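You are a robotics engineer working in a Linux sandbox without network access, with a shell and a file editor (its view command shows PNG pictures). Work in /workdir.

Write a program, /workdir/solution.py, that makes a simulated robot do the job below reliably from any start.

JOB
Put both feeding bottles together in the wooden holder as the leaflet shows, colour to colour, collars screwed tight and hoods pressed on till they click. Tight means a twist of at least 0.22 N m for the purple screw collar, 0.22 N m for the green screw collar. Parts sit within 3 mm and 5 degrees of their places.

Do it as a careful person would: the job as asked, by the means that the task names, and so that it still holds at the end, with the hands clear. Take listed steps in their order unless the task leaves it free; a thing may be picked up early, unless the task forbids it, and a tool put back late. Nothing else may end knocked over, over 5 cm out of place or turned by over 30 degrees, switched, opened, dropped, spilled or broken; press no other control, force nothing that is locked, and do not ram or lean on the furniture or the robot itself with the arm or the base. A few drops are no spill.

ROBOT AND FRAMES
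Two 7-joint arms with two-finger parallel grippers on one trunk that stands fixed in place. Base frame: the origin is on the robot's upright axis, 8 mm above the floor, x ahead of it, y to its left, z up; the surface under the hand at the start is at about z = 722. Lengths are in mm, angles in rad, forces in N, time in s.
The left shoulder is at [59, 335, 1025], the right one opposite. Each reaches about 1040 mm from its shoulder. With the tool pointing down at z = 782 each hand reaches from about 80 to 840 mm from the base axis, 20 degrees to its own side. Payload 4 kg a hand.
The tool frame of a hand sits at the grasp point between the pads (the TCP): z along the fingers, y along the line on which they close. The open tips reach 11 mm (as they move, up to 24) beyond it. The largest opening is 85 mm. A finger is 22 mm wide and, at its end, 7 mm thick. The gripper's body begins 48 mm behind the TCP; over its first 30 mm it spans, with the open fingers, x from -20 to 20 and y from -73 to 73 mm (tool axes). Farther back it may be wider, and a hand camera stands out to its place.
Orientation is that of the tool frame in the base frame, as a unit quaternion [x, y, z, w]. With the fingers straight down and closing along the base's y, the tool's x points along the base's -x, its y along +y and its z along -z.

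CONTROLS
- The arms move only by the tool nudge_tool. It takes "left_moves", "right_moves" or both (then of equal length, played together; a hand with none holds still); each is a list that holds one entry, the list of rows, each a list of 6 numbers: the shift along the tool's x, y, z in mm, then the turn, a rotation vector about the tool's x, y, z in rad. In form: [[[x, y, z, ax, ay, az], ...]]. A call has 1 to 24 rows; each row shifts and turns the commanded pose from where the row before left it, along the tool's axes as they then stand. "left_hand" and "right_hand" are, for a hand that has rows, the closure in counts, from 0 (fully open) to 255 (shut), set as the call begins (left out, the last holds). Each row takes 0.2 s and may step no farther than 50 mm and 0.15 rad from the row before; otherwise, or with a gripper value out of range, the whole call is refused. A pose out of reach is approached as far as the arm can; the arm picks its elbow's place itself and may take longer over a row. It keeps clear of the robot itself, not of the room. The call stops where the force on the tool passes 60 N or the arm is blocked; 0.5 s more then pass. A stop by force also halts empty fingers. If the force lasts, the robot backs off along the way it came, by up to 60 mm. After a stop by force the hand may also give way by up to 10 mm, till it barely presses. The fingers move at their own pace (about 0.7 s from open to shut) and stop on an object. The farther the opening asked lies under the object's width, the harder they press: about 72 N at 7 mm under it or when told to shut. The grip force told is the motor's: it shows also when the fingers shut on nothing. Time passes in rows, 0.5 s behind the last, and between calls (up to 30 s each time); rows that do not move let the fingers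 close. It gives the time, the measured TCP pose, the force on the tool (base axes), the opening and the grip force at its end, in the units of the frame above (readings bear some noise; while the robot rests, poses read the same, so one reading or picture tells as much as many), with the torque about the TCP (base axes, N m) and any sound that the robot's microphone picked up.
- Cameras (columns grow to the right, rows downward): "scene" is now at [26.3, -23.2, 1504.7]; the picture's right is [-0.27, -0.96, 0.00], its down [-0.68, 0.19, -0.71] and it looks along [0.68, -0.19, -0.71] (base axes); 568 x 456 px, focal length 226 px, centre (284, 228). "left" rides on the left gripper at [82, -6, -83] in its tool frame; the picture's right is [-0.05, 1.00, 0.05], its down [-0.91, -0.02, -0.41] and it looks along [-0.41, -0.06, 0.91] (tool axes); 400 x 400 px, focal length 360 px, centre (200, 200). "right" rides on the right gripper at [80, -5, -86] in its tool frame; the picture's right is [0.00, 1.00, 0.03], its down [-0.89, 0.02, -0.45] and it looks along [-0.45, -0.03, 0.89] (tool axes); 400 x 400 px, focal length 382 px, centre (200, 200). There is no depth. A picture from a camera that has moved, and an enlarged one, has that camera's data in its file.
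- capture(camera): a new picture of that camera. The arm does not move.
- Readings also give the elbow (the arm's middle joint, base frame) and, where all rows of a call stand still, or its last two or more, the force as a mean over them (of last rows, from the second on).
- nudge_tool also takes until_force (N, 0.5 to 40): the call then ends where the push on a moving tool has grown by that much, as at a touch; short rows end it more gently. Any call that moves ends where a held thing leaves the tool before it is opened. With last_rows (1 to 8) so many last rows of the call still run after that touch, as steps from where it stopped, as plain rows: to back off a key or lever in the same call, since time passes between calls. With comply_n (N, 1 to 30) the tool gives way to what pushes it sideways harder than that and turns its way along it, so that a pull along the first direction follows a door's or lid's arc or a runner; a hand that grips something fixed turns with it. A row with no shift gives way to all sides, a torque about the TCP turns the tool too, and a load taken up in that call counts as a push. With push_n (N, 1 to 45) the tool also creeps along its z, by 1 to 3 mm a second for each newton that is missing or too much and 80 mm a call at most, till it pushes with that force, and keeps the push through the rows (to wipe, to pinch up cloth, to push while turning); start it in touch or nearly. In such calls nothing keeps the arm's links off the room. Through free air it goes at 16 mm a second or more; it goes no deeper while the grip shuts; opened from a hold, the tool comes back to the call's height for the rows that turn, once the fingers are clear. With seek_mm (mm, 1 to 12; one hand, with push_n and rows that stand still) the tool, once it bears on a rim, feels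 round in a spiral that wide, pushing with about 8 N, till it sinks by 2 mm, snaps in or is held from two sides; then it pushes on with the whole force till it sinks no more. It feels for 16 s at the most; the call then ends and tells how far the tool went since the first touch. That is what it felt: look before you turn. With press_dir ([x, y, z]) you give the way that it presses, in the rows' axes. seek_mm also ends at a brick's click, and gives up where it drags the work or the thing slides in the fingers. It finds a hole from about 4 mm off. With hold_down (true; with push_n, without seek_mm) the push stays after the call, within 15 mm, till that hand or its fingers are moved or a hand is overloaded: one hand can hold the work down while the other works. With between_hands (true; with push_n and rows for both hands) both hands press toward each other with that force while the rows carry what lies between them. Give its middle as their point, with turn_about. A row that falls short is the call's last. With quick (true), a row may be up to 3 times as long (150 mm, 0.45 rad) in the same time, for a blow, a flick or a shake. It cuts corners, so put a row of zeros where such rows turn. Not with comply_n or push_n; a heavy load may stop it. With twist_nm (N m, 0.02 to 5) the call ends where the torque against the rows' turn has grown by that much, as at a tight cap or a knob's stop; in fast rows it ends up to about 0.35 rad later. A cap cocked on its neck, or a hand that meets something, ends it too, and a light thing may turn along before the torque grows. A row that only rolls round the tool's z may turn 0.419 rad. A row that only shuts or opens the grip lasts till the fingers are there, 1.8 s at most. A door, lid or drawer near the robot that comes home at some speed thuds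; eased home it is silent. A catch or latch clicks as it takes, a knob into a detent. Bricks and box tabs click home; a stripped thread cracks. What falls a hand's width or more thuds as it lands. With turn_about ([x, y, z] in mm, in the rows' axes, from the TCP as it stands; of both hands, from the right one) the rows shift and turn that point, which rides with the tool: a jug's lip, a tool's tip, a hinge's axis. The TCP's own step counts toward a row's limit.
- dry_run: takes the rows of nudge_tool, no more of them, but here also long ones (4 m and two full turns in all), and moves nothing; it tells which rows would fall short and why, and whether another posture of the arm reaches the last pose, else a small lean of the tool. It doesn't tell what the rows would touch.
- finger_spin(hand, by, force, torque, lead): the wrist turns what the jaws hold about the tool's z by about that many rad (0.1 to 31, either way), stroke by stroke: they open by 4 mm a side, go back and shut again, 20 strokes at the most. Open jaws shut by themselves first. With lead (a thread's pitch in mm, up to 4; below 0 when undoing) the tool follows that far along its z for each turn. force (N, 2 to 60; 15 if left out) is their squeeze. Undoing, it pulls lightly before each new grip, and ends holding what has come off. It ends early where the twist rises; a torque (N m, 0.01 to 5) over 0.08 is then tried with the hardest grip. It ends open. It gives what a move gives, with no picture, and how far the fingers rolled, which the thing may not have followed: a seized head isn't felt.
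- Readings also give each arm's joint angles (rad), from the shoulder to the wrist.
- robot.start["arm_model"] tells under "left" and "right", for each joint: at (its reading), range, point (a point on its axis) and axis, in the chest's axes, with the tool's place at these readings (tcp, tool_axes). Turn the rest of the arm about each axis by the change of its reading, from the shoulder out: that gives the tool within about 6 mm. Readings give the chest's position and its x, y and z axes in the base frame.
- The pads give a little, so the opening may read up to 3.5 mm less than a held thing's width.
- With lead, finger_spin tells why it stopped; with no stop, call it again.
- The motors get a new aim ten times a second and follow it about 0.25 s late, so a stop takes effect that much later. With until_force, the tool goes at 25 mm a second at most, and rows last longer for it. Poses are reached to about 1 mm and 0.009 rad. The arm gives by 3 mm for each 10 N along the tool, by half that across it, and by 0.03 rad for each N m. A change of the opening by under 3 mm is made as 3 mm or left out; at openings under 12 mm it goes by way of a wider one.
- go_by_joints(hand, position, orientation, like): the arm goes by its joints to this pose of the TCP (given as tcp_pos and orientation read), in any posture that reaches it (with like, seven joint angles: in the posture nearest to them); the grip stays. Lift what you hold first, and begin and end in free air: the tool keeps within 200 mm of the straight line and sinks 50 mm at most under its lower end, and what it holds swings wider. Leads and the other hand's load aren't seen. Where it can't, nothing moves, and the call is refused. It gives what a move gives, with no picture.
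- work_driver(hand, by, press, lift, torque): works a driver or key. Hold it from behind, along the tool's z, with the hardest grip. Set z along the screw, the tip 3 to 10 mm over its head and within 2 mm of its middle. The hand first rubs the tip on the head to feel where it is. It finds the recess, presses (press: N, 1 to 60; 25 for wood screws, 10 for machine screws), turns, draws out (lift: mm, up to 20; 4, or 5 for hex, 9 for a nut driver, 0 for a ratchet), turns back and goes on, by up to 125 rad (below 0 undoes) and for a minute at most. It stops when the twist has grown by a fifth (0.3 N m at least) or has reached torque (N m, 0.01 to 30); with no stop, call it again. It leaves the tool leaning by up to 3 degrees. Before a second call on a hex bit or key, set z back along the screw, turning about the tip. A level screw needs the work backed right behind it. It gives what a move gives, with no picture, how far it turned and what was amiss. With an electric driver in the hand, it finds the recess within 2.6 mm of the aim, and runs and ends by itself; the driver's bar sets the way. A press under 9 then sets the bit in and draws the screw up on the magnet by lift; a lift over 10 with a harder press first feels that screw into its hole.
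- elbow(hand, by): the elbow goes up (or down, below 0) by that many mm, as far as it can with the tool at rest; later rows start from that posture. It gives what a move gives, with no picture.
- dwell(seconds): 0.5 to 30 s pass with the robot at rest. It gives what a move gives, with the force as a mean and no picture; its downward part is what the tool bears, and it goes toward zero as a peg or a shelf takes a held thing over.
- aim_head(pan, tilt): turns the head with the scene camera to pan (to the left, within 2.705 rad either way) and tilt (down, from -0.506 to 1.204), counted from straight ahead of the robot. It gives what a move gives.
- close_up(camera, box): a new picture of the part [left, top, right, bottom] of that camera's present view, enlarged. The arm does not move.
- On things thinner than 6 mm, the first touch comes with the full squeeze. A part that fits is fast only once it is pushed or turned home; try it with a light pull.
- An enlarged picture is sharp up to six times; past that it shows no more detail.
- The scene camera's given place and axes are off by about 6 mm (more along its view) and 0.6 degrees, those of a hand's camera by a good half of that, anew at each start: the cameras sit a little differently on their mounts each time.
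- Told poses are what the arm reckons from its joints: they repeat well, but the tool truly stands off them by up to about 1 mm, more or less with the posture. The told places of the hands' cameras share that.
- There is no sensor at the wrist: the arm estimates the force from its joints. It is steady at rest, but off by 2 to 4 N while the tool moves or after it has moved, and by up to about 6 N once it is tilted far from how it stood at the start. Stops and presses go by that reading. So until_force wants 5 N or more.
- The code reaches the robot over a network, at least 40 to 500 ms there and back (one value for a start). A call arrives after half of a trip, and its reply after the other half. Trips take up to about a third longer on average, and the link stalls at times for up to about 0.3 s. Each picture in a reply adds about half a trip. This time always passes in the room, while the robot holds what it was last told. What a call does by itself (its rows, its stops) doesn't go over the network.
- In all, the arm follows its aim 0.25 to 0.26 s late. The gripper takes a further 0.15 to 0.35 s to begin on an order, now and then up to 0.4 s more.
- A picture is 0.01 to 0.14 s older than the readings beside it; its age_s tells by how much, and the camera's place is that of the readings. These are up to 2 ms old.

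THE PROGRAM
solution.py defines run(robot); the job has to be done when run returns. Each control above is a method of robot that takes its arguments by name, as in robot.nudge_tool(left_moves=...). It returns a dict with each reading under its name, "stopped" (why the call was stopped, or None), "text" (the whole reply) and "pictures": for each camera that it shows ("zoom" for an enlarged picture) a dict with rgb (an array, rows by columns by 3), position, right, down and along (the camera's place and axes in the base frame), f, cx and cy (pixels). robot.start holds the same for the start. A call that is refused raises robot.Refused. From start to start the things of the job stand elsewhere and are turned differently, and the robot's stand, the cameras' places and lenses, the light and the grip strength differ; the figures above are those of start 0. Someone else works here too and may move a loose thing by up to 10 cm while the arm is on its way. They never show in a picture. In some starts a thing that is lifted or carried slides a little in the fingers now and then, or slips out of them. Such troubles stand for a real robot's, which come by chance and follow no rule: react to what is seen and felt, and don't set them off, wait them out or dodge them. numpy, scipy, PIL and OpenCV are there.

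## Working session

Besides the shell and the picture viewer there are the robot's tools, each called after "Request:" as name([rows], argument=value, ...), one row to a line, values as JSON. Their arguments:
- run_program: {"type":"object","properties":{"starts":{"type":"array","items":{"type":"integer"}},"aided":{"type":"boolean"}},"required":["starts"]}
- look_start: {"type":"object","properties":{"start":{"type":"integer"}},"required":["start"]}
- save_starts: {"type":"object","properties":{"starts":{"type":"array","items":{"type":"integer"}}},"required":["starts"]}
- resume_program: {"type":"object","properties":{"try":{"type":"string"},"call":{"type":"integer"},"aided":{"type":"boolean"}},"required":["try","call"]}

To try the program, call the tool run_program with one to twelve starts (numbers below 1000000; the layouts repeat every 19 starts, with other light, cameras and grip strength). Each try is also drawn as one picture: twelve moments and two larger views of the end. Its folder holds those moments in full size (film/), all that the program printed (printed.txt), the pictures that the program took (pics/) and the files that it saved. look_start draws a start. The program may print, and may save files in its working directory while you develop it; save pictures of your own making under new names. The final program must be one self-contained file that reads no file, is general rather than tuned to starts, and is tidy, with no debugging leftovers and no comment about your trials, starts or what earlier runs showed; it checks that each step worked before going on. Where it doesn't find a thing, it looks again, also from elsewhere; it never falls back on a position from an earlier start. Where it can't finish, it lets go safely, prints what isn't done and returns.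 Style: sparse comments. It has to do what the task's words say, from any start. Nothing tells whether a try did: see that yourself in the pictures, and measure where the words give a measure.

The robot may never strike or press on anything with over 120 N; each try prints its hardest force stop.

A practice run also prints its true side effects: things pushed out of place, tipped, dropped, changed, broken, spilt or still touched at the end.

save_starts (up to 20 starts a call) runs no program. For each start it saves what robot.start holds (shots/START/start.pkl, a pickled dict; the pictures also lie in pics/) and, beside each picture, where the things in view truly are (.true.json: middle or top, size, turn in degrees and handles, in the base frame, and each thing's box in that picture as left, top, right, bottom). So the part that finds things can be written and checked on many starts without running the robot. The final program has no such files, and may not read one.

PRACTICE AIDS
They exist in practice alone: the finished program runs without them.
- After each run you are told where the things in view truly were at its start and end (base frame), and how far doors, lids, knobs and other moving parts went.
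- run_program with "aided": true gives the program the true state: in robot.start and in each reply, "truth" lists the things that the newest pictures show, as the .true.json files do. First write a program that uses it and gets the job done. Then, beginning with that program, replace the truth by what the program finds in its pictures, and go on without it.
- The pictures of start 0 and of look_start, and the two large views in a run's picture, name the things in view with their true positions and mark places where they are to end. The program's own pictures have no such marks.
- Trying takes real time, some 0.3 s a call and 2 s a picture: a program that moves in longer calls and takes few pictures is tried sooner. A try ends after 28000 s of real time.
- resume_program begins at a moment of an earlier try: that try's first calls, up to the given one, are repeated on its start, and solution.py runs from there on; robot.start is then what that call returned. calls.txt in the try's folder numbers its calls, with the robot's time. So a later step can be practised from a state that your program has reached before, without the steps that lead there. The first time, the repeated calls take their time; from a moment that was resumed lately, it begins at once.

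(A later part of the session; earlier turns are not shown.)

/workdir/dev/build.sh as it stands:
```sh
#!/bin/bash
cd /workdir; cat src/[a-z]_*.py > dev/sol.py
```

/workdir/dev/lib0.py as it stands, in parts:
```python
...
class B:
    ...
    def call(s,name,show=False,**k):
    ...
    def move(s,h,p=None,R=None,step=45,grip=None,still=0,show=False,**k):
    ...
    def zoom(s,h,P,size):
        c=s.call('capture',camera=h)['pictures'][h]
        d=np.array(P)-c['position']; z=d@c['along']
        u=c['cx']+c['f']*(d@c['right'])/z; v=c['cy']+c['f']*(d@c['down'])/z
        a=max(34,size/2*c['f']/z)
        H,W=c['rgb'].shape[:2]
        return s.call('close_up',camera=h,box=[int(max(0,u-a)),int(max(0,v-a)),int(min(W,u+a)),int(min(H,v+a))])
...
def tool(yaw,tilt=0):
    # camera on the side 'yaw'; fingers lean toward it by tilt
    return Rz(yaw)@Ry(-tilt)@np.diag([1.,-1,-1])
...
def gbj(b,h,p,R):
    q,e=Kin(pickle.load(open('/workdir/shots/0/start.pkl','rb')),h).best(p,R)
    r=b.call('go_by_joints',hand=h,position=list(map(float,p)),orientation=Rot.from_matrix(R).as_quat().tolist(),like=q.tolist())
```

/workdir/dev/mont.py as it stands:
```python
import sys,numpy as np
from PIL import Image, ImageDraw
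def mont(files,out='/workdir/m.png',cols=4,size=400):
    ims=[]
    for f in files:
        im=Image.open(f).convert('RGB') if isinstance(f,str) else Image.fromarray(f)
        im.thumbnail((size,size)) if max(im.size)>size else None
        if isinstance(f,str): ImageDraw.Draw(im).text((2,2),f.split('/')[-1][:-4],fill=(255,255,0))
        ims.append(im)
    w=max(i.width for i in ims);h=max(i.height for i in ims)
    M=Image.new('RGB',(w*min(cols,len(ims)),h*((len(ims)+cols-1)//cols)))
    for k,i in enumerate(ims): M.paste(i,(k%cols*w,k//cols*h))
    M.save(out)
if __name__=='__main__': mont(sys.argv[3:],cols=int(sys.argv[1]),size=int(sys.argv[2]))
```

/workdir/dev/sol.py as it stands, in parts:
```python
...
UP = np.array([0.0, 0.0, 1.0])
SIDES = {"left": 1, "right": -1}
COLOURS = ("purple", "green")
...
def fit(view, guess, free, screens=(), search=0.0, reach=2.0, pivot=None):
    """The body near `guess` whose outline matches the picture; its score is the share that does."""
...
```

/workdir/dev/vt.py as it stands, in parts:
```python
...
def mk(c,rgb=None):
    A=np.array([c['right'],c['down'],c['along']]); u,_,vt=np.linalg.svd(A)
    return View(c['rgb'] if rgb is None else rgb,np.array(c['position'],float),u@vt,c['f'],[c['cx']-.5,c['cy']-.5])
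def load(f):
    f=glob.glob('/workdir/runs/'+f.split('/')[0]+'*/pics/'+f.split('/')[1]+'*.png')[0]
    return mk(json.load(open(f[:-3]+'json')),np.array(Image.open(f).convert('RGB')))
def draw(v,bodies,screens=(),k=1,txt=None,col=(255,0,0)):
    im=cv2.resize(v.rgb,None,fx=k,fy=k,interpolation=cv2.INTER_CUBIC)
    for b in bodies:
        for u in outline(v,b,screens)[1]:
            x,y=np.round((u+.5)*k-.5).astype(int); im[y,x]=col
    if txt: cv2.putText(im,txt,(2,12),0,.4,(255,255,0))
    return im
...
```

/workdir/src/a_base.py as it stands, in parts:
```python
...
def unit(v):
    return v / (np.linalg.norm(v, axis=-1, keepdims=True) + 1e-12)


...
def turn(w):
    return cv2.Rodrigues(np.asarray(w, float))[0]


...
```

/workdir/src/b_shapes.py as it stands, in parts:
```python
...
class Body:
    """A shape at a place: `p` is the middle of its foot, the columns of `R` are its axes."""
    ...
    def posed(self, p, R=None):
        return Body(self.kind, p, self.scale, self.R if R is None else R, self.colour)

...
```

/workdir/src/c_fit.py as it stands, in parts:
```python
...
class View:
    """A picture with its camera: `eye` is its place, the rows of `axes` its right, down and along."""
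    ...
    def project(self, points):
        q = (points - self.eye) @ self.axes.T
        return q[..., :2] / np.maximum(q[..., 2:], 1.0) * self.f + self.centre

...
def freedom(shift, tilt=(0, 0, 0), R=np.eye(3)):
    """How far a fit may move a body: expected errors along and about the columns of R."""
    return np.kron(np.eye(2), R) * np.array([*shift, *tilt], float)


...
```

```bash
cd /workdir && ls start0/pics runs/019_start19 runs/019_start19/pics | head -80; python3 - <<'E'
import pickle
D=pickle.load(open('runs/019_start19/data.pkl','rb'))
for o in D['scene']['truth']: print(o)
E
```

```text
runs/019_start19:
calls.txt
data.pkl
film
film.png
pics
printed.txt
solution.py

runs/019_start19/pics:
000_left.json
000_left.png
000_right.json
000_right.png
000_scene.json
000_scene.png
006_scene.json
006_scene.png
007_zoom.json
007_zoom.png
008_zoom.json
008_zoom.png
009_zoom.json
009_zoom.png
010_zoom.json
010_zoom.png
011_zoom.json
011_zoom.png
012_zoom.json
012_zoom.png
013_zoom.json
013_zoom.png
014_zoom.json
014_zoom.png
018_left.json
018_left.png
019_zoom.json
019_zoom.png
021_left.json
021_left.png
025_left.json
025_left.png
026_zoom.json
026_zoom.png
029_left.json
029_left.png
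034_left.json
034_left.png
035_zoom.json
035_zoom.png
038_left.json
038_left.png
039_zoom.json
039_zoom.png
041_left.json
041_left.png
042_zoom.json
042_zoom.png
045_left.json
045_left.png
046_zoom.json
046_zoom.png
051_right.json
051_right.png
052_zoom.json
052_zoom.png
054_right.json
054_right.png
058_right.json
058_right.png
059_zoom.json
059_zoom.png
062_right.json
062_right.png
067_right.json
067_right.png
068_zoom.json
068_zoom.png
071_right.json
071_right.png
{'name': 'bottle holder', 'centre': [661.0, -291.0, 740.0], 'size': [183.0, 83.0, 35.0], 'yaw': -108.0, 'tilt': 0, 'foot_top_z': [722.0, 757.0]}
{'name': 'purple feeding bottle', 'centre': [708.0, -120.0, 781.0], 'size': [50.0, 50.0, 117.0], 'yaw': -160.0, 'tilt': 0, 'foot_top_z': [722.0, 840.0]}
{'name': 'vent insert', 'centre': [692.0, -547.0, 732.0], 'size': [34.0, 34.0, 19.0], 'yaw': -44.0, 'tilt': 0, 'foot_top_z': [723.0, 742.0]}
{'name': 'vent tube', 'centre': [711.0, 200.0, 776.0], 'size': [14.0, 14.0, 96.0], 'yaw': -41.0, 'tilt': 0, 'foot_top_z': [728.0, 824.0]}
{'name': 'latex teat', 'centre': [582.0, -2.0, 745.0], 'size': [34.0, 34.0, 44.0], 'yaw': -78.0, 'tilt': 0, 'foot_top_z': [722.0, 767.0]}
{'name': 'green feeding bottle', 'centre': [604.0, 222.0, 781.0], 'size': [50.0, 50.0, 117.0], 'yaw': -10.0, 'tilt': 0, 'foot_top_z': [722.0, 840.0]}
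{'name': 'vent insert', 'centre': [531.0, -200.0, 732.0], 'size': [34.0, 34.0, 19.0], 'yaw': 100.0, 'tilt': 0, 'foot_top_z': [723.0, 742.0]}
{'name': 'vent tube', 'centre': [703.0, 153.0, 776.0], 'size': [14.0, 14.0, 96.0], 'yaw': 67.0, 'tilt': 0, 'foot_top_z': [728.0, 824.0]}
{'name': 'latex teat', 'centre': [690.0, -6.0, 745.0], 'size': [34.0, 34.0, 44.0], 'yaw': -16.0, 'tilt': 0, 'foot_top_z': [722.0, 767.0]}
{'name': 'purple screw collar', 'centre': [535.0, 230.0, 732.0], 'size': [45.0, 45.0, 18.0], 'yaw': -81.0, 'tilt': 0, 'foot_top_z': [722.0, 741.0]}
{'name': 'purple bottle hood', 'centre': [526.0, -506.0, 748.0], 'size': [46.0, 46.0, 52.0], 'yaw': 28.0, 'tilt': 0, 'foot_top_z': [723.0, 774.0]}
{'name': 'green screw collar', 'centre': [581.0, 115.0, 732.0], 'size': [45.0, 45.0, 18.0], 'yaw': 89.0, 'tilt': 0, 'foot_top_z': [722.0, 741.0]}
{'name': 'green bottle hood', 'centre': [493.0, 96.0, 748.0], 'size': [46.0, 46.0, 52.0], 'yaw': -167.0, 'tilt': 0, 'foot_top_z': [723.0, 774.0]}
```

View /workdir/start0/pics/000_scene.png

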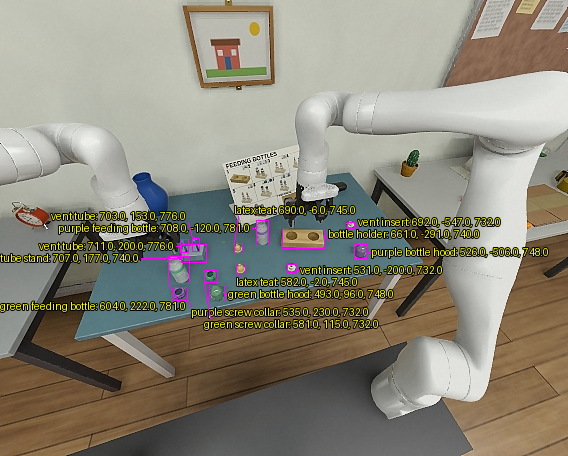

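```bash
cd /workdir/dev && cat >> vt.py <<'E'
def data(n): return pickle.load(open(glob.glob('/workdir/runs/019_start%d/data.pkl'%n)[0],'rb'))
E
cat > t2.py <<'E'
from vt import *
ims=[]
for n in range(19,27):
    D=data(n); sc=mk(D['scene']['pictures']['scene'])
    k=3.5; M=np.zeros((int(456*k),int(568*k),3),np.uint8)
    for t in D['tiles']:
        v=mk(t['pictures']['zoom']); a=sc.f*k/v.f
        c=(sc.centre+.5)*k-.5
        H=np.array([[a,0,c[0]-a*v.centre[0]],[0,a,c[1]-a*v.centre[1]]])
        cv2.warpAffine(v.rgb,H,M.shape[1::-1],M,cv2.INTER_LINEAR,cv2.BORDER_TRANSPARENT)
    z=D['scene']['truth'][0]['foot_top_z'][0]
    u=(sc.project(np.array([[1000,620,z+150],[330,-620,z],[330,560,z]]))*k).astype(int)
    ims.append(M[max(u[0,1],440):u[1,1],u[2,0]:u[1,0]])
mont(ims[:4],cols=2,size=950,out='/workdir/m.png')
mont(ims[4:],cols=2,size=950,out='/workdir/m2.png')
E
python3 t2.py
```

```text
(no output)
```

View /workdir/m.png

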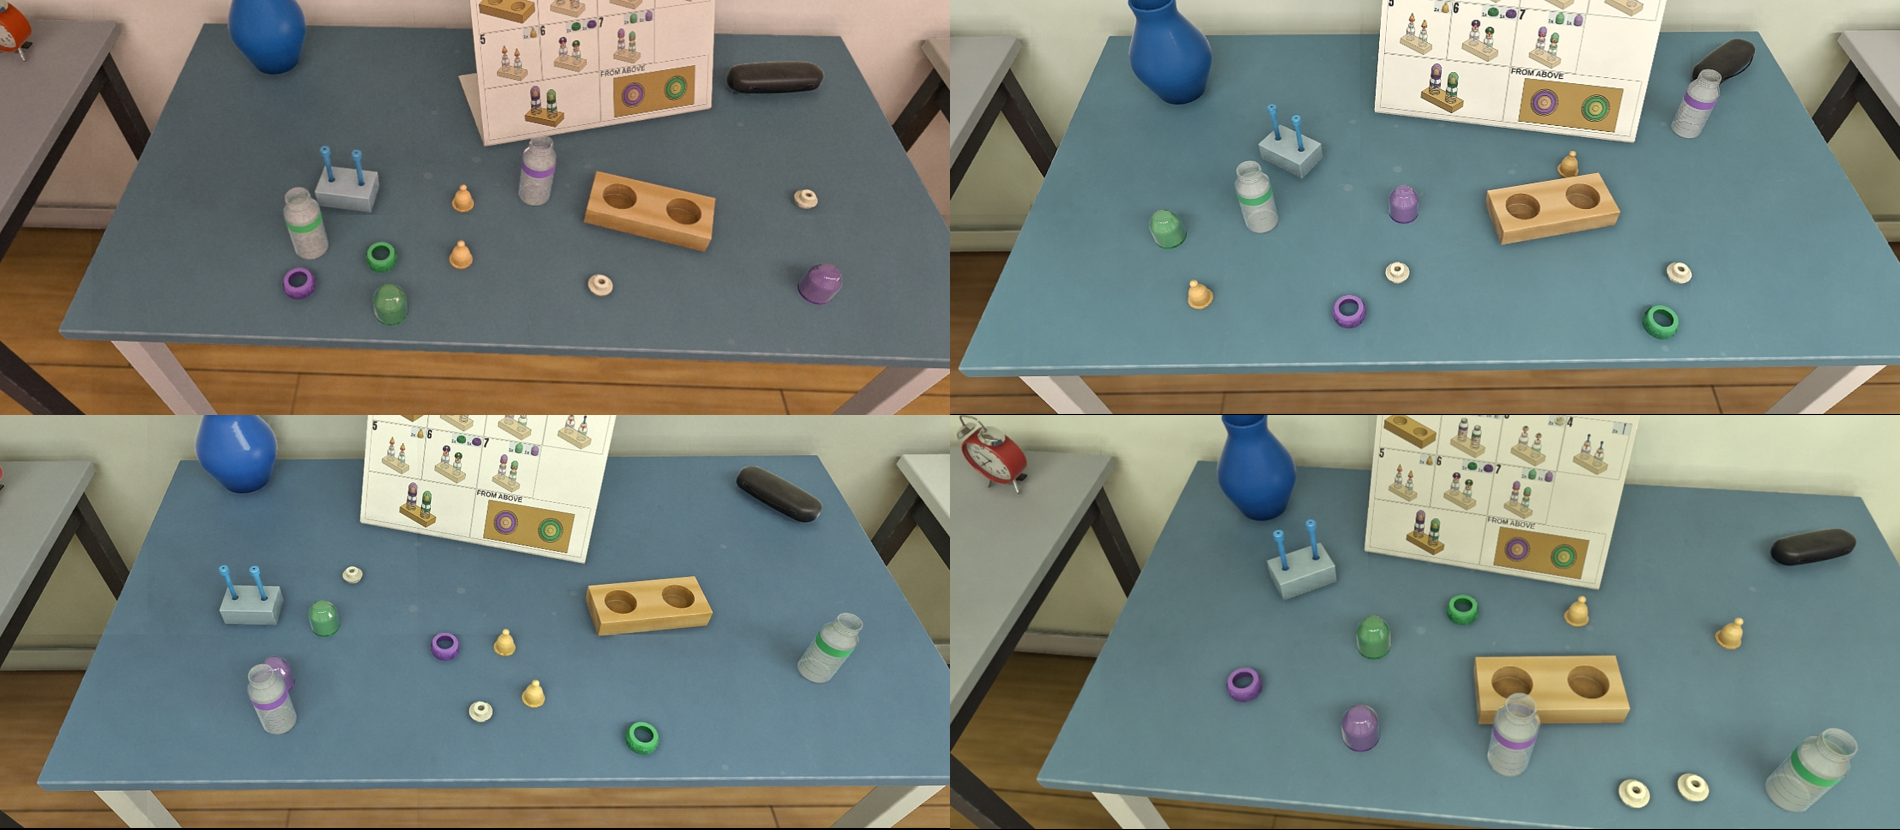

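View /workdir/m2.png

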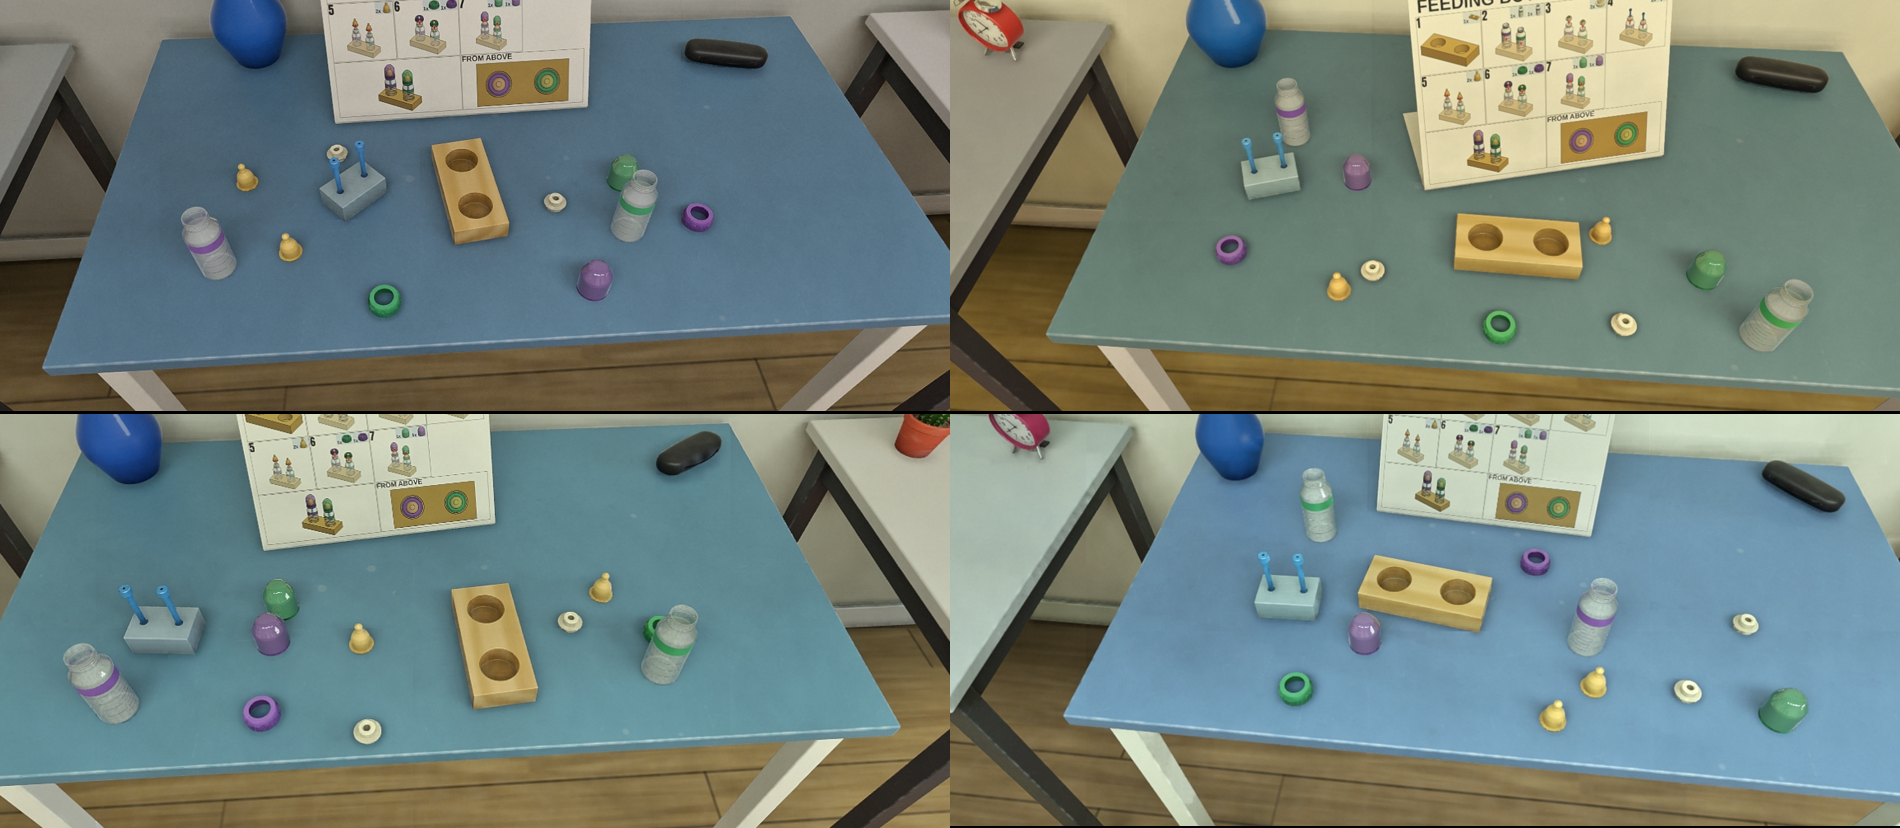

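```bash
cd /workdir/dev && ./build.sh && cat > t1.py <<'E'
from vt import *
s=.962; F=freedom((5,5,5),(.01,.01,0)); ims=[]
for f,kind,p,yaw in [('004/022','bottle',[708,-120,722.3],0),('004/024','bottle',[708,-120,722.3],0),('004/030','holder',[661,-291,722.3],-108),('004/055','stand',[707,177,722.3],80),('004/057','stand',[707,177,722.3],80),('008/020','bottle',[676,-244.5,732],0)]:
    v=load(f); b=fit(v,Body(kind,p,s,turn(UP*np.radians(yaw))),F if not yaw else freedom((5,5,3),(.005,.005,.03)),search=8); print(kind,b.p-p,b.axis,round(b.score,2),v.eye-p,v.f); ims.append(draw(v,[b],k=1.5))
mont(ims,cols=3,size=600)
E
python3 t1.py
```

```text
bottle [3.41 0.39 0.87] [0. 0. 1.] 0.58 [-211.7 -159.7  251.4] 804.4
bottle [ 1.2  -1.99  2.48] [-0.01  0.    1.  ] 0.49 [-211.7 -159.7  251.5] 1777.1
holder [-0.74  0.06  4.57] [-0.  0.  1.] 0.7 [-117.     6.5  259.1] 450.8
stand [ 5.14  3.58 -1.21] [ 0. -0.  1.] 0.66 [-242.6  263.   273.7] 1219.2
stand [2.04 0.27 0.69] [0. 0. 1.] 0.53 [-242.6  263.   273.7] 2115.7
bottle [0.9  0.55 1.98] [0.01 0.   1.  ] 0.51 [ 72.9  28.9 280.4] 800.1
```

View /workdir/m.png

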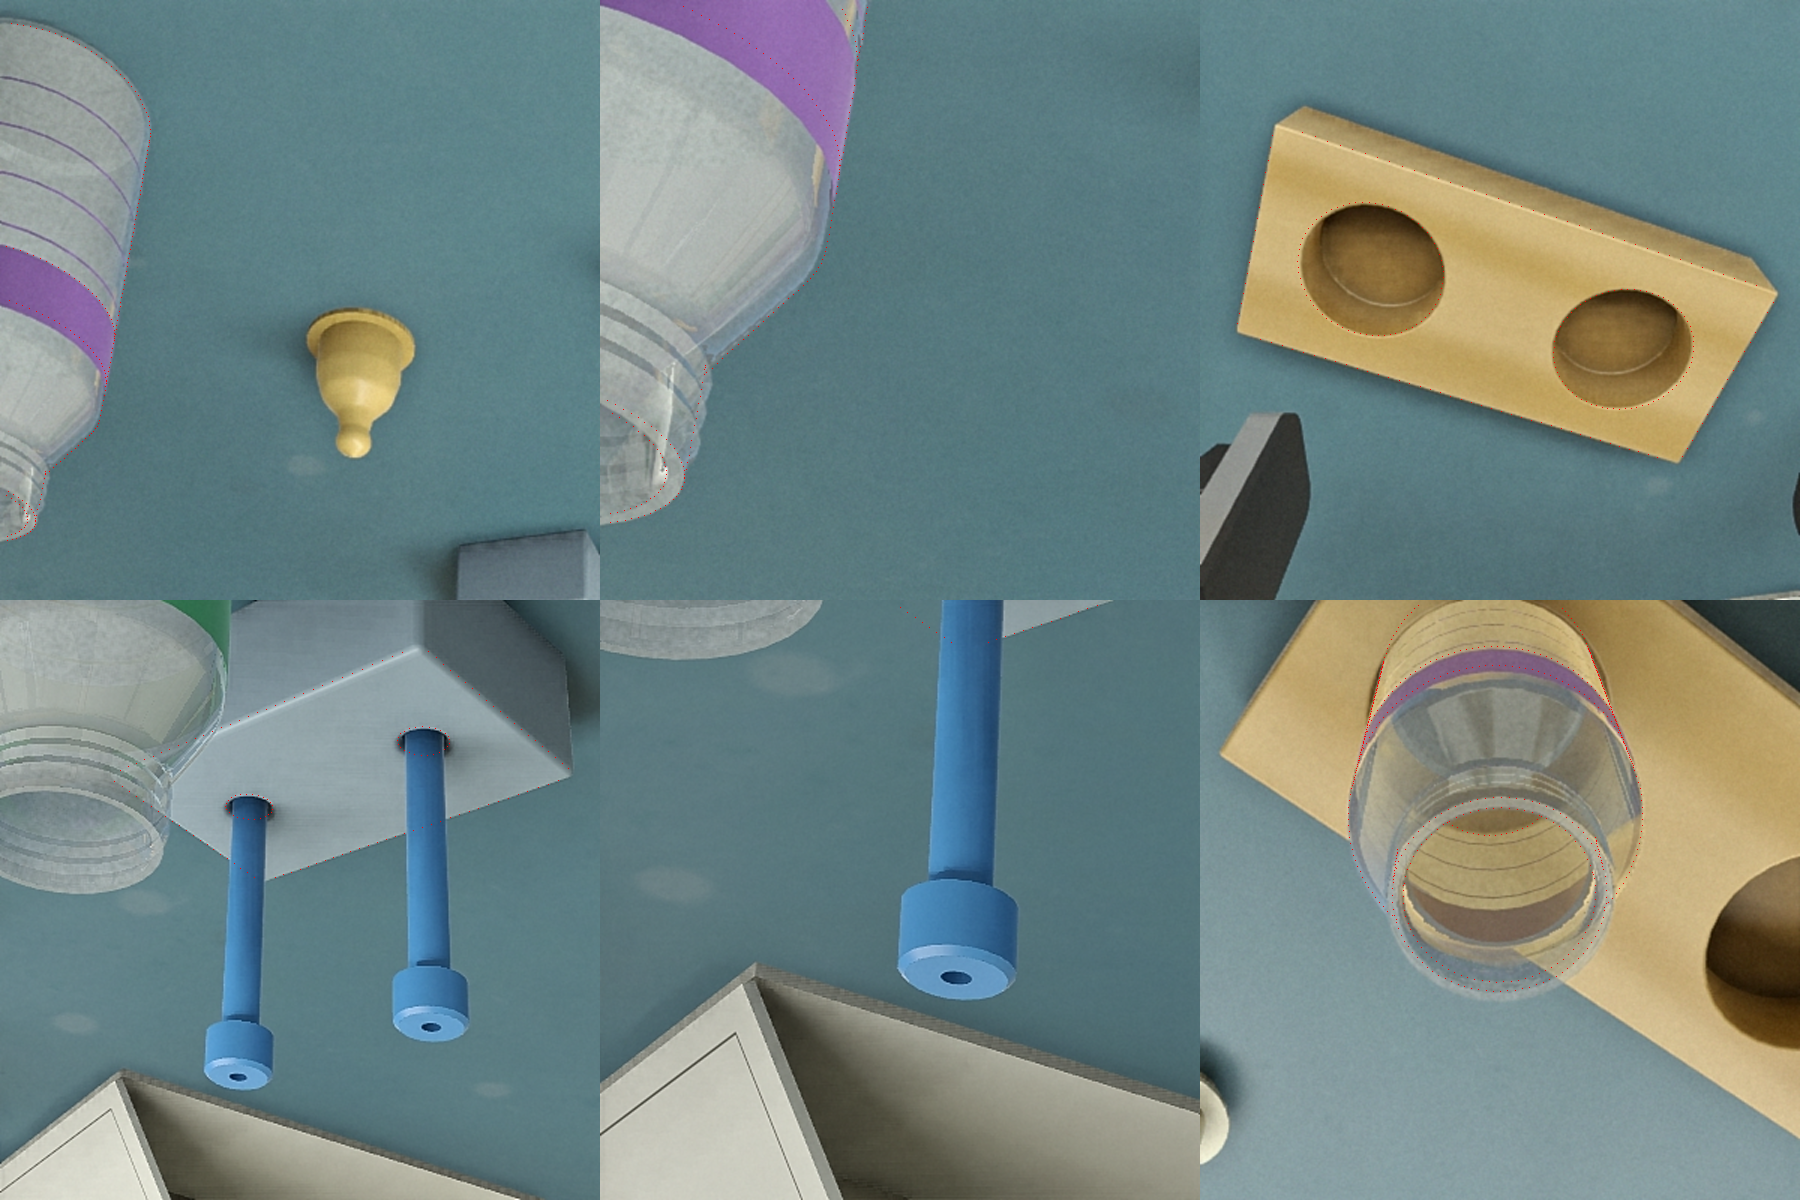

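```bash
cd /workdir/dev && cat ../runs/019_start19/pics/019_zoom.json; echo; cat > t3.py <<'E'
from vt import *
ims=[]; ALL={}
for n in range(19,27):
    D=data(n); T=D['scene']['truth']; s=T[0]['size'][0]/190; tz=T[0]['foot_top_z'][0]
    for h in SIDES:
        o=D[h+'_obj']; kind='collar' if 'collar' in o['name'] else 'insert'
        g=Body(kind,[*o['centre'][:2],tz],s); obs=[]
        for r,z in D[h]:
            if z is None: continue
            v=mk(z['pictures']['zoom']); b=fit(v,g,freedom((8,8,8),(.01,.01,0)),search=12); b=fit(v,b.posed(b.p,np.eye(3)),freedom((8,8,8),(.01,.01,0)),reach=.8)
            obs.append((v.eye,v.axes,b.middle,b.axis,b.score))
            if n in(19,20) and h=='left': ims.append(draw(v,[b],txt='%.2f'%b.score))
        ALL[n,h]=(obs,g,o)
pickle.dump(ALL,open('cal.pkl','wb'))
mont(ims,cols=6,size=320)
E
python3 t3.py; cat > t4.py <<'E'
from vt import *
ALL=pickle.load(open('cal.pkl','rb'))
for (n,h),(obs,g,o) in ALL.items():
    def res(x):
        r=[x[:3]/2.5,x[3:6]/.005,[(x[9]-1)/.05]]
        for eye,A,m,ax,sc in obs:
            Rm=A.T@turn(x[3:6])@A
            d=A@(eye+A.T@x[:3]+Rm@(m-eye)*x[9]-x[6:9]); ray=unit(A@(m-eye)); dd=d@ray
            r+=[(d-dd*ray)/.25,[dd/.7]]
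        return np.concatenate(r)
    S=least_squares(res,np.r_[np.zeros(6),g.middle,1],x_scale=[1,1,1,.003,.003,.003,1,1,1,.003]); x=S.x
    C=np.sqrt(np.diag(np.linalg.inv(S.jac.T@S.jac))); R=S.fun[7:].reshape(-1,4)
    print(n,h[0],g.kind,'sh',x[:3],'rot',np.degrees(x[3:6]),'err',x[6:9]-g.middle,'sc %.4f %.4f'%(x[9],x[9]*g.scale),'lat %.2f dep'%(np.sqrt((R[:,:3]**2).sum(1).mean())*.25),R[:,3]*.7,'%.2f'%min(o[4] for o in obs))
print(C)
E
python3 t4.py
```

```text
{"position": [609.0, 215.9, 1002.9], "right": [-0.2607, -0.9635, 0.0614], "down": [-0.8379, 0.2574, 0.4812], "along": [-0.4794, 0.074, -0.8745], "f": 1369.3, "cx": 256.8, "cy": 526.3, "age_s": 0.026}
19 l collar sh [1.13 0.71 1.4 ] rot [0.17 0.13 0.06] err [-1.45  0.17  0.16] sc 1.0121 0.9748 lat 0.12 dep [-0.46  0.06 -0.5   0.24  0.01  0.51] 0.33
19 r insert sh [ 1.01  0.97 -1.37] rot [0.25 0.04 0.01] err [-1.01 -0.03  0.05] sc 1.0000 0.9632 lat 0.11 dep [-0.1   0.19  0.03 -0.11  0.1  -0.05] 0.68
20 l collar sh [-2.71  2.68  0.01] rot [-0.32 -0.12 -0.01] err [-0.15  0.23  0.62] sc 1.0207 0.9670 lat 0.23 dep [-1.66 -1.76  6.19 -0.36 -1.63 -0.71] 0.41
20 r insert sh [ 4.17 -2.27  0.12] rot [-0.12  0.13 -0.01] err [0.3  0.78 0.45] sc 1.0030 0.9503 lat 0.17 dep [ 0.22 -0.56  0.01 -0.07 -0.56  0.98] 0.58
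21 l insert sh [-1.39 -3.03  4.79] rot [-0.14 -0.03  0.01] err [0.1  0.51 0.44] sc 1.0060 0.9372 lat 0.15 dep [-0.27 -0.62 -0.36  0.68 -0.24  0.46] 0.61
21 r insert sh [ 1.19 -3.95 -4.19] rot [0.18 0.06 0.02] err [-0.37 -0.18 -0.62] sc 0.9925 0.9246 lat 0.09 dep [ 0.6  -0.01  0.06 -0.61 -0.21  0.44] 0.58
22 l collar sh [ 0.69 -2.31  0.76] rot [-0.21 -0.05 -0.04] err [ 0.21 -0.45  0.94] sc 1.0136 1.0883 lat 0.15 dep [-0.04 -0.16 -0.22 -0.07 -0.41  0.91] 0.60
22 r insert sh [ 0.49  0.24 -2.55] rot [-0.14 -0.03 -0.03] err [1.13 0.38 0.11] sc 0.9983 1.0718 lat 0.11 dep [ 0.23 -0.15 -0.01 -0.54 -0.48  1.18] 0.64
23 l collar sh [-0.56 -2.57 -1.29] rot [-0.28  0.02  0.01] err [-0.25 -0.07  0.29] sc 1.0084 0.9766 lat 0.14 dep [ 0.46 -0.47 -0.15 -0.43 -0.22  0.97] 0.60
23 r collar sh [ 1.69 -3.    1.02] rot [-0.4  -0.44 -0.19] err [-0.23  0.42 -0.54] sc 1.0146 0.9825 lat 0.19 dep [-0.07 -0.44  0.05 -0.05 -0.52  1.03] 0.58
24 l collar sh [-2.55 -0.68 -0.36] rot [ 0.12 -0.05  0.02] err [-0.07  0.1  -0.14] sc 1.0105 0.9467 lat 0.16 dep [-0.1  -0.14 -0.1  -0.06 -0.23  0.64] 0.62
24 r collar sh [ 4.49 -3.15 -1.36] rot [-0.06  0.06 -0.06] err [-0.19  0.2   0.44] sc 1.0240 0.9594 lat 0.41 dep [ 4.42  4.08 -3.03 -0.56 -2.73 -1.95] 0.45
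25 l insert sh [-1.32 -3.61 -1.76] rot [ 0.24 -0.19 -0.04] err [-0.65 -0.28 -0.06] sc 1.0030 1.0347 lat 0.17 dep [ 0.22 -0.05 -0.09 -0.19 -0.02  0.2 ] 0.64
25 r collar sh [ 2.72 -4.37 -2.72] rot [-0.36  0.02 -0.04] err [-0.06 -0.11  0.39] sc 1.0292 1.0617 lat 0.42 dep [ 8.48 -3.52  2.52 -1.18 -3.41 -2.54] 0.40
26 l collar sh [-0.25 -3.61 -0.19] rot [-0.23 -0.05 -0.04] err [ 0.45 -0.41 -0.3 ] sc 1.0097 1.0575 lat 0.20 dep [ 0.08  0.12 -0.34 -0.18 -0.44  0.83] 0.51
26 r insert sh [-1.41  1.48 -2.42] rot [0.27 0.27 0.16] err [-0.19  0.14 -0.86] sc 0.9991 1.0464 lat 0.21 dep [ 0.08 -0.12  0.12 -0.24 -0.13  0.39] 0.63
[0.66 0.6  1.44 0.   0.   0.   0.13 0.12 0.55 0.  ]
```

View /workdir/m.png

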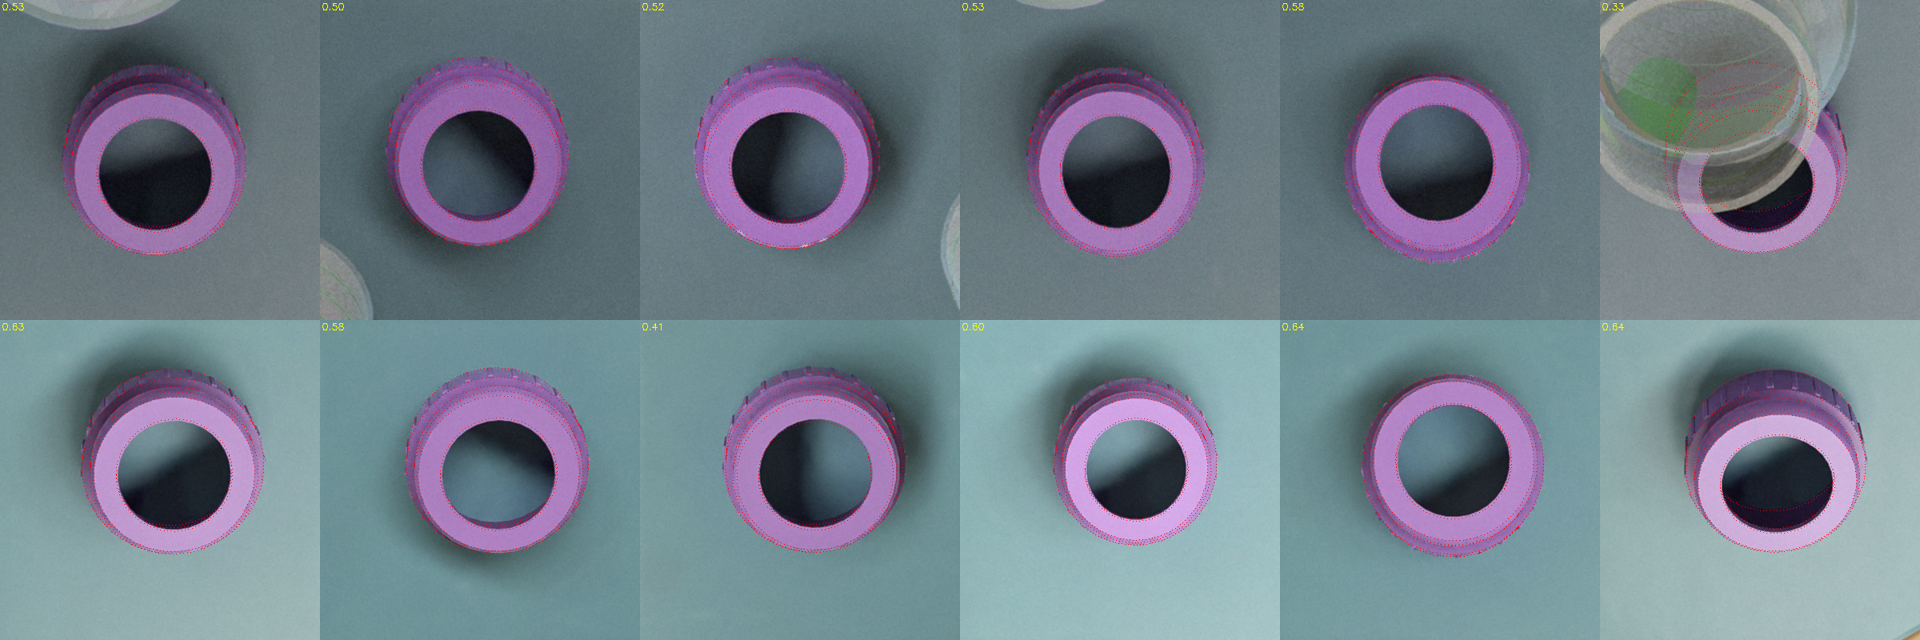

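```bash
cd /workdir && cp dev/lib0.py solution.py && cat >> solution.py <<'E'
def run(robot):
    b=B(robot); D={'start':robot.start}
    gbj(b,'left',[330,520,1060],tool(0.6)); gbj(b,'right',[330,-520,1060],tool(-.6))
    b.call('aim_head',pan=0.,tilt=.9)
    D['scene']=b.call('capture',camera='scene'); T=b.r['truth']; tz=T[0]['foot_top_z'][0]
    for h,sg,names in(('left',1,['vent tube','hood','collar']),('right',-1,['feeding bottle','teat','holder','insert'])):
        S=np.array([60,335*sg])
        near=lambda n:min([o for o in T if n in o['name']],key=lambda o:abs(np.linalg.norm(o['centre'][:2]-S)-480))
        o=near('insert' if h=='right' else 'collar')
        P=np.array(o['centre']); az=np.arctan2(P[1]-S[1],P[0]-S[0]); L=D[h]=[]; D[h+'_obj']=o
        for i,(y,t,d) in enumerate([(0,0,190),(-2.1,0,190),(2.1,0,190),(0,0,330),(0,.4,200),(0,-.25,200)]):
            R=tool(az+y,t); p=P-R[:,2]*d
            if i==0: gbj(b,h,p+[0,0,60],R)
            if i==2: b.move(h,p,tool(az))
            b.move(h,p,R)
            z=b.zoom(h,P,80); L.append((b.r,z))
        L=D[h+'_more']=[]
        for n in names:
            o=near(n); P=np.array(o['centre']); az=np.arctan2(P[1]-S[1],P[0]-S[0])
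            for y,t,d in [(0,.42,310),(.5,0,290),(1.4,-.35,330),(1.4,-.7,450)]:
                R=tool(az+sg*y,t); p=P-R@(np.array([82,0,-83])+d*np.array([-.42,0,.91]))
                try: gbj(b,h,p,R)
                except robot.Refused as e: print(n,t,e); continue
                L.append((o,b.r,b.zoom(h,P,max(o['size'])*1.15+22)))
        gbj(b,h,[330,520*sg,1060],tool(0.6*sg))
    pickle.dump(D,open('data.pkl','wb'))
E
```

```text
(no output)
```

Request:
run_program(starts=[22,24], aided=true)

```text
start 22: the program ran to its end; ended at 132 s after 114 calls; force stops 0; side effects: none; picture: runs/020_start22/film.png
truly, at the start (base frame, mm): bottle holder middle [540.0, -209.0, 749.0], turned -89.0 degrees; purple feeding bottle middle [439.0, -144.0, 795.0], turned 158.0 degrees; vent insert middle [392.0, -377.0, 740.0], turned -158.0 degrees; vent tube middle [770.0, 190.0, 790.0], turned -157.0 degrees; latex teat middle [693.0, -280.0, 754.0], turned -55.0 degrees; green feeding bottle middle [388.0, -501.0, 795.0], turned -64.0 degrees; vent insert middle [384.0, -299.0, 740.0], turned 84.0 degrees; vent tube middle [795.0, 142.0, 790.0], turned 108.0 degrees; latex teat middle [647.0, -508.0, 754.0], turned 162.0 degrees; purple screw collar middle [558.0, 230.0, 740.0], turned -94.0 degrees; purple bottle hood middle [476.0, 56.0, 758.0], turned -102.0 degrees; green screw collar middle [703.0, -98.0, 740.0], turned 72.0 degrees; green bottle hood middle [636.0, 43.0, 758.0], turned -101.0 degrees
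truly, at the end (base frame, mm): bottle holder middle [540.0, -209.0, 749.0], turned -89.0 degrees; purple feeding bottle middle [439.0, -144.0, 795.0], turned 158.0 degrees; vent insert middle [392.0, -377.0, 740.0], turned -158.0 degrees; vent tube middle [770.0, 190.0, 790.0], turned -157.0 degrees; latex teat middle [693.0, -280.0, 754.0], turned -55.0 degrees; green feeding bottle middle [388.0, -501.0, 795.0], turned -64.0 degrees; vent insert middle [384.0, -299.0, 740.0], turned 84.0 degrees; vent tube middle [795.0, 142.0, 790.0], turned 108.0 degrees; latex teat middle [647.0, -508.0, 754.0], turned 162.0 degrees; purple screw collar middle [558.0, 230.0, 740.0], turned -94.0 degrees; purple bottle hood middle [476.0, 56.0, 758.0], turned -102.0 degrees; green screw collar middle [703.0, -98.0, 740.0], turned 72.0 degrees; green bottle hood middle [636.0, 43.0, 758.0], turned -101.0 degrees
vent tube 0 it found no way there; nothing moved
vent tube -0.35 it found no way there; nothing moved
vent tube -0.7 it found no way there; nothing moved
hood -0.7 it found no way there; nothing moved
collar -0.7 it found no way there; nothing moved
feeding bottle -0.7 it found no way there; nothing moved
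teat -0.7 it found no way there; nothing moved
holder -0.7 it found no way there; nothing moved

start 24: the program ran to its end; ended at 163 s after 112 calls; force stops 0; side effects: none; picture: runs/020_start24/film.png
truly, at the start (base frame, mm): bottle holder middle [577.0, -165.0, 755.0], turned -96.0 degrees; purple feeding bottle middle [826.0, 186.0, 795.0], turned 74.0 degrees; vent insert middle [541.0, 45.0, 747.0], turned -25.0 degrees; vent tube middle [713.0, 236.0, 791.0], turned 14.0 degrees; latex teat middle [511.0, 92.0, 760.0], turned -84.0 degrees; green feeding bottle middle [436.0, -475.0, 795.0], turned -138.0 degrees; vent insert middle [451.0, -297.0, 747.0], turned 121.0 degrees; vent tube middle [725.0, 191.0, 791.0], turned 168.0 degrees; latex teat middle [608.0, -297.0, 760.0], turned 142.0 degrees; purple screw collar middle [578.0, 255.0, 747.0], turned -128.0 degrees; purple bottle hood middle [724.0, 75.0, 763.0], turned 81.0 degrees; green screw collar middle [448.0, -129.0, 747.0], turned 115.0 degrees; green bottle hood middle [533.0, -429.0, 763.0], turned -18.0 degrees; leaflet middle [829.0, -216.0, 867.0], turned -79.0 degrees; tube stand middle [719.0, 213.0, 755.0], turned -76.0 degrees
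truly, at the end (base frame, mm): bottle holder middle [577.0, -165.0, 755.0], turned -96.0 degrees; purple feeding bottle middle [826.0, 186.0, 795.0], turned 74.0 degrees; vent insert middle [541.0, 45.0, 747.0], turned -25.0 degrees; vent tube middle [713.0, 236.0, 791.0], turned 14.0 degrees; latex teat middle [511.0, 92.0, 760.0], turned -84.0 degrees; green feeding bottle middle [436.0, -475.0, 795.0], turned -138.0 degrees; vent insert middle [451.0, -297.0, 747.0], turned 121.0 degrees; vent tube middle [725.0, 191.0, 791.0], turned 168.0 degrees; latex teat middle [608.0, -297.0, 760.0], turned 142.0 degrees; purple screw collar middle [578.0, 255.0, 747.0], turned -128.0 degrees; purple bottle hood middle [724.0, 75.0, 763.0], turned 81.0 degrees; green screw collar middle [448.0, -129.0, 747.0], turned 115.0 degrees; green bottle hood middle [533.0, -429.0, 763.0], turned -18.0 degrees
vent tube 0 it found no way there; nothing moved
vent tube -0.35 it found no way there; nothing moved
vent tube -0.7 it found no way there; nothing moved
hood 0 it found no way there; nothing moved
hood -0.35 it found no way there; nothing moved
hood -0.7 it found no way there; nothing moved
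collar -0.7 it found no way there; nothing moved
teat -0.7 it found no way there; nothing moved
holder -0.7 it found no way there; nothing moved
```

```bash
cd /workdir/dev && sed -i "s#/workdir/runs/019_start%d/data.pkl'%n)\[0\]#/workdir/runs/%s_start%d/data.pkl'%(r,n))[0]#; s/def data(n):/def data(n,r='019'):/" vt.py && cat >> vt.py <<'E'
def calib(views,g):
    obs=[]
    for v in views:
        b=fit(v,g,freedom((8,8,8),(.01,.01,0)),search=12); ray=b.p-v.eye
        b=max([fit(v,b.posed(b.p+k*(b.middle-v.eye),np.eye(3)),freedom((8,8,8),(.005,.005,0)),reach=.6) for k in(-.03,-.015,0,.015,.03)],key=lambda b:b.score)
        obs.append((v.eye,v.axes,b.middle))
    def res(x):
        r=[x[:3]/2.5,x[3:6]/.005,[(x[9]-1)/.05]]
        for eye,A,m in obs:
            d=A@(eye+A.T@x[:3]+A.T@turn(x[3:6])@A@(m-eye)*x[9]-x[6:9]); ray=unit(A@(m-eye)); dd=d@ray
            r+=[(d-dd*ray)/.25,[dd/.7]]
        return np.concatenate(r)
    x=least_squares(res,np.r_[np.zeros(6),g.middle,1],x_scale=[1,1,1,.003,.003,.003,1,1,1,.003],loss='soft_l1').x
    b=Body(g.kind,x[6:9]-UP*g.shape.height/2*g.scale*x[9],g.scale*x[9])
    return x,b
def fixv(v,x): return View(v.rgb,v.eye+v.axes.T@x[:3],turn(x[3:6]).T@v.axes,v.f,v.centre)
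def kind_of(o): return [k for k in('holder','stand','hood','insert','tube','teat','collar','bottle','leaflet','vase','case') if k in o['name']][0]
def body_of(o,s):
    k=kind_of(o); return Body(k,[*o['centre'][:2],o['foot_top_z'][0]],s,turn(UP*np.radians(o['yaw'])) if k in('holder','stand') else None,([c for c in COLOURS if c in o['name']]+[None])[0])
E
cat > t5.py <<'E'
from vt import *
G=[]
for r,n in [('020',22),('020',24)]+[('019',n) for n in range(19,27)]:
    D=data(n,r); T=D['scene']['truth']; s=T[0]['size'][0]/190
    for h in SIDES:
        V=[mk(z['pictures']['zoom']) for _,z in D[h] if z]; g=body_of(D[h+'_obj'],s); x,b=calib(V,g); print(n,h,g.kind,x[:3],b.p,round(b.scale,4),round(s,4))
        G.append((n,g.posed(b.p),[fixv(v,x) for v in V]))
        M={}
        for o,_,z in D.get(h+'_more',[]): M.setdefault(o['name'],(n,body_of(o,s),[]))[2].append(fixv(mk(z['pictures']['zoom']),x))
        G+=M.values()
for _,_,V in G:
    for v in V: v._slopes=None
pickle.dump([(n,(b.kind,b.p,b.scale,b.R),[(v.rgb,v.eye,v.axes,v.f,v.centre) for v in V]) for n,b,V in G],open('groups.pkl','wb'))
E
python3 t5.py | head -4; cat >> vt.py <<'E'
def groups(kind): return [(n,Body(*b),[View(*v) for v in V]) for n,b,V in pickle.load(open('/workdir/dev/groups.pkl','rb')) if b[0]==kind]
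E
cat > t6.py <<'E'
from vt import *
import sys
ims=[]
for n,b,V in groups(sys.argv[1]):
    for v in V:
        f=fit(v,b,freedom((.5,.5,.3)),reach=1); print(n,f.p-b.p,round(f.score,2)); ims.append(draw(v,[f],k=1.2))
mont(ims[:8],cols=4,size=480)
E
python3 t6.py bottle
```

```text
22 left collar [ 0.34 -2.7   1.01] [558.45 229.5  729.88] 1.0874 1.0737
22 right insert [ 0.57  0.68 -2.21] [ 393.22 -376.59  729.21] 1.0714 1.0737
24 left collar [-2.9  -0.66 -0.76] [577.86 255.17 738.14] 0.9475 0.9368
24 right insert [ 3.55 -2.92  3.69] [ 451.48 -296.74  738.45] 0.9427 0.9368
22 [ 0.56  0.45 -0.01] 0.41
22 [-0.47  0.77  0.09] 0.58
22 [ 0.08  0.03 -0.01] 0.32
24 [ 0.05 -0.31 -0.01] 0.48
24 [0.02 0.32 0.07] 0.52
24 [0.31 0.04 0.1 ] 0.5
24 [ 0.57 -0.06  0.11] 0.41
```

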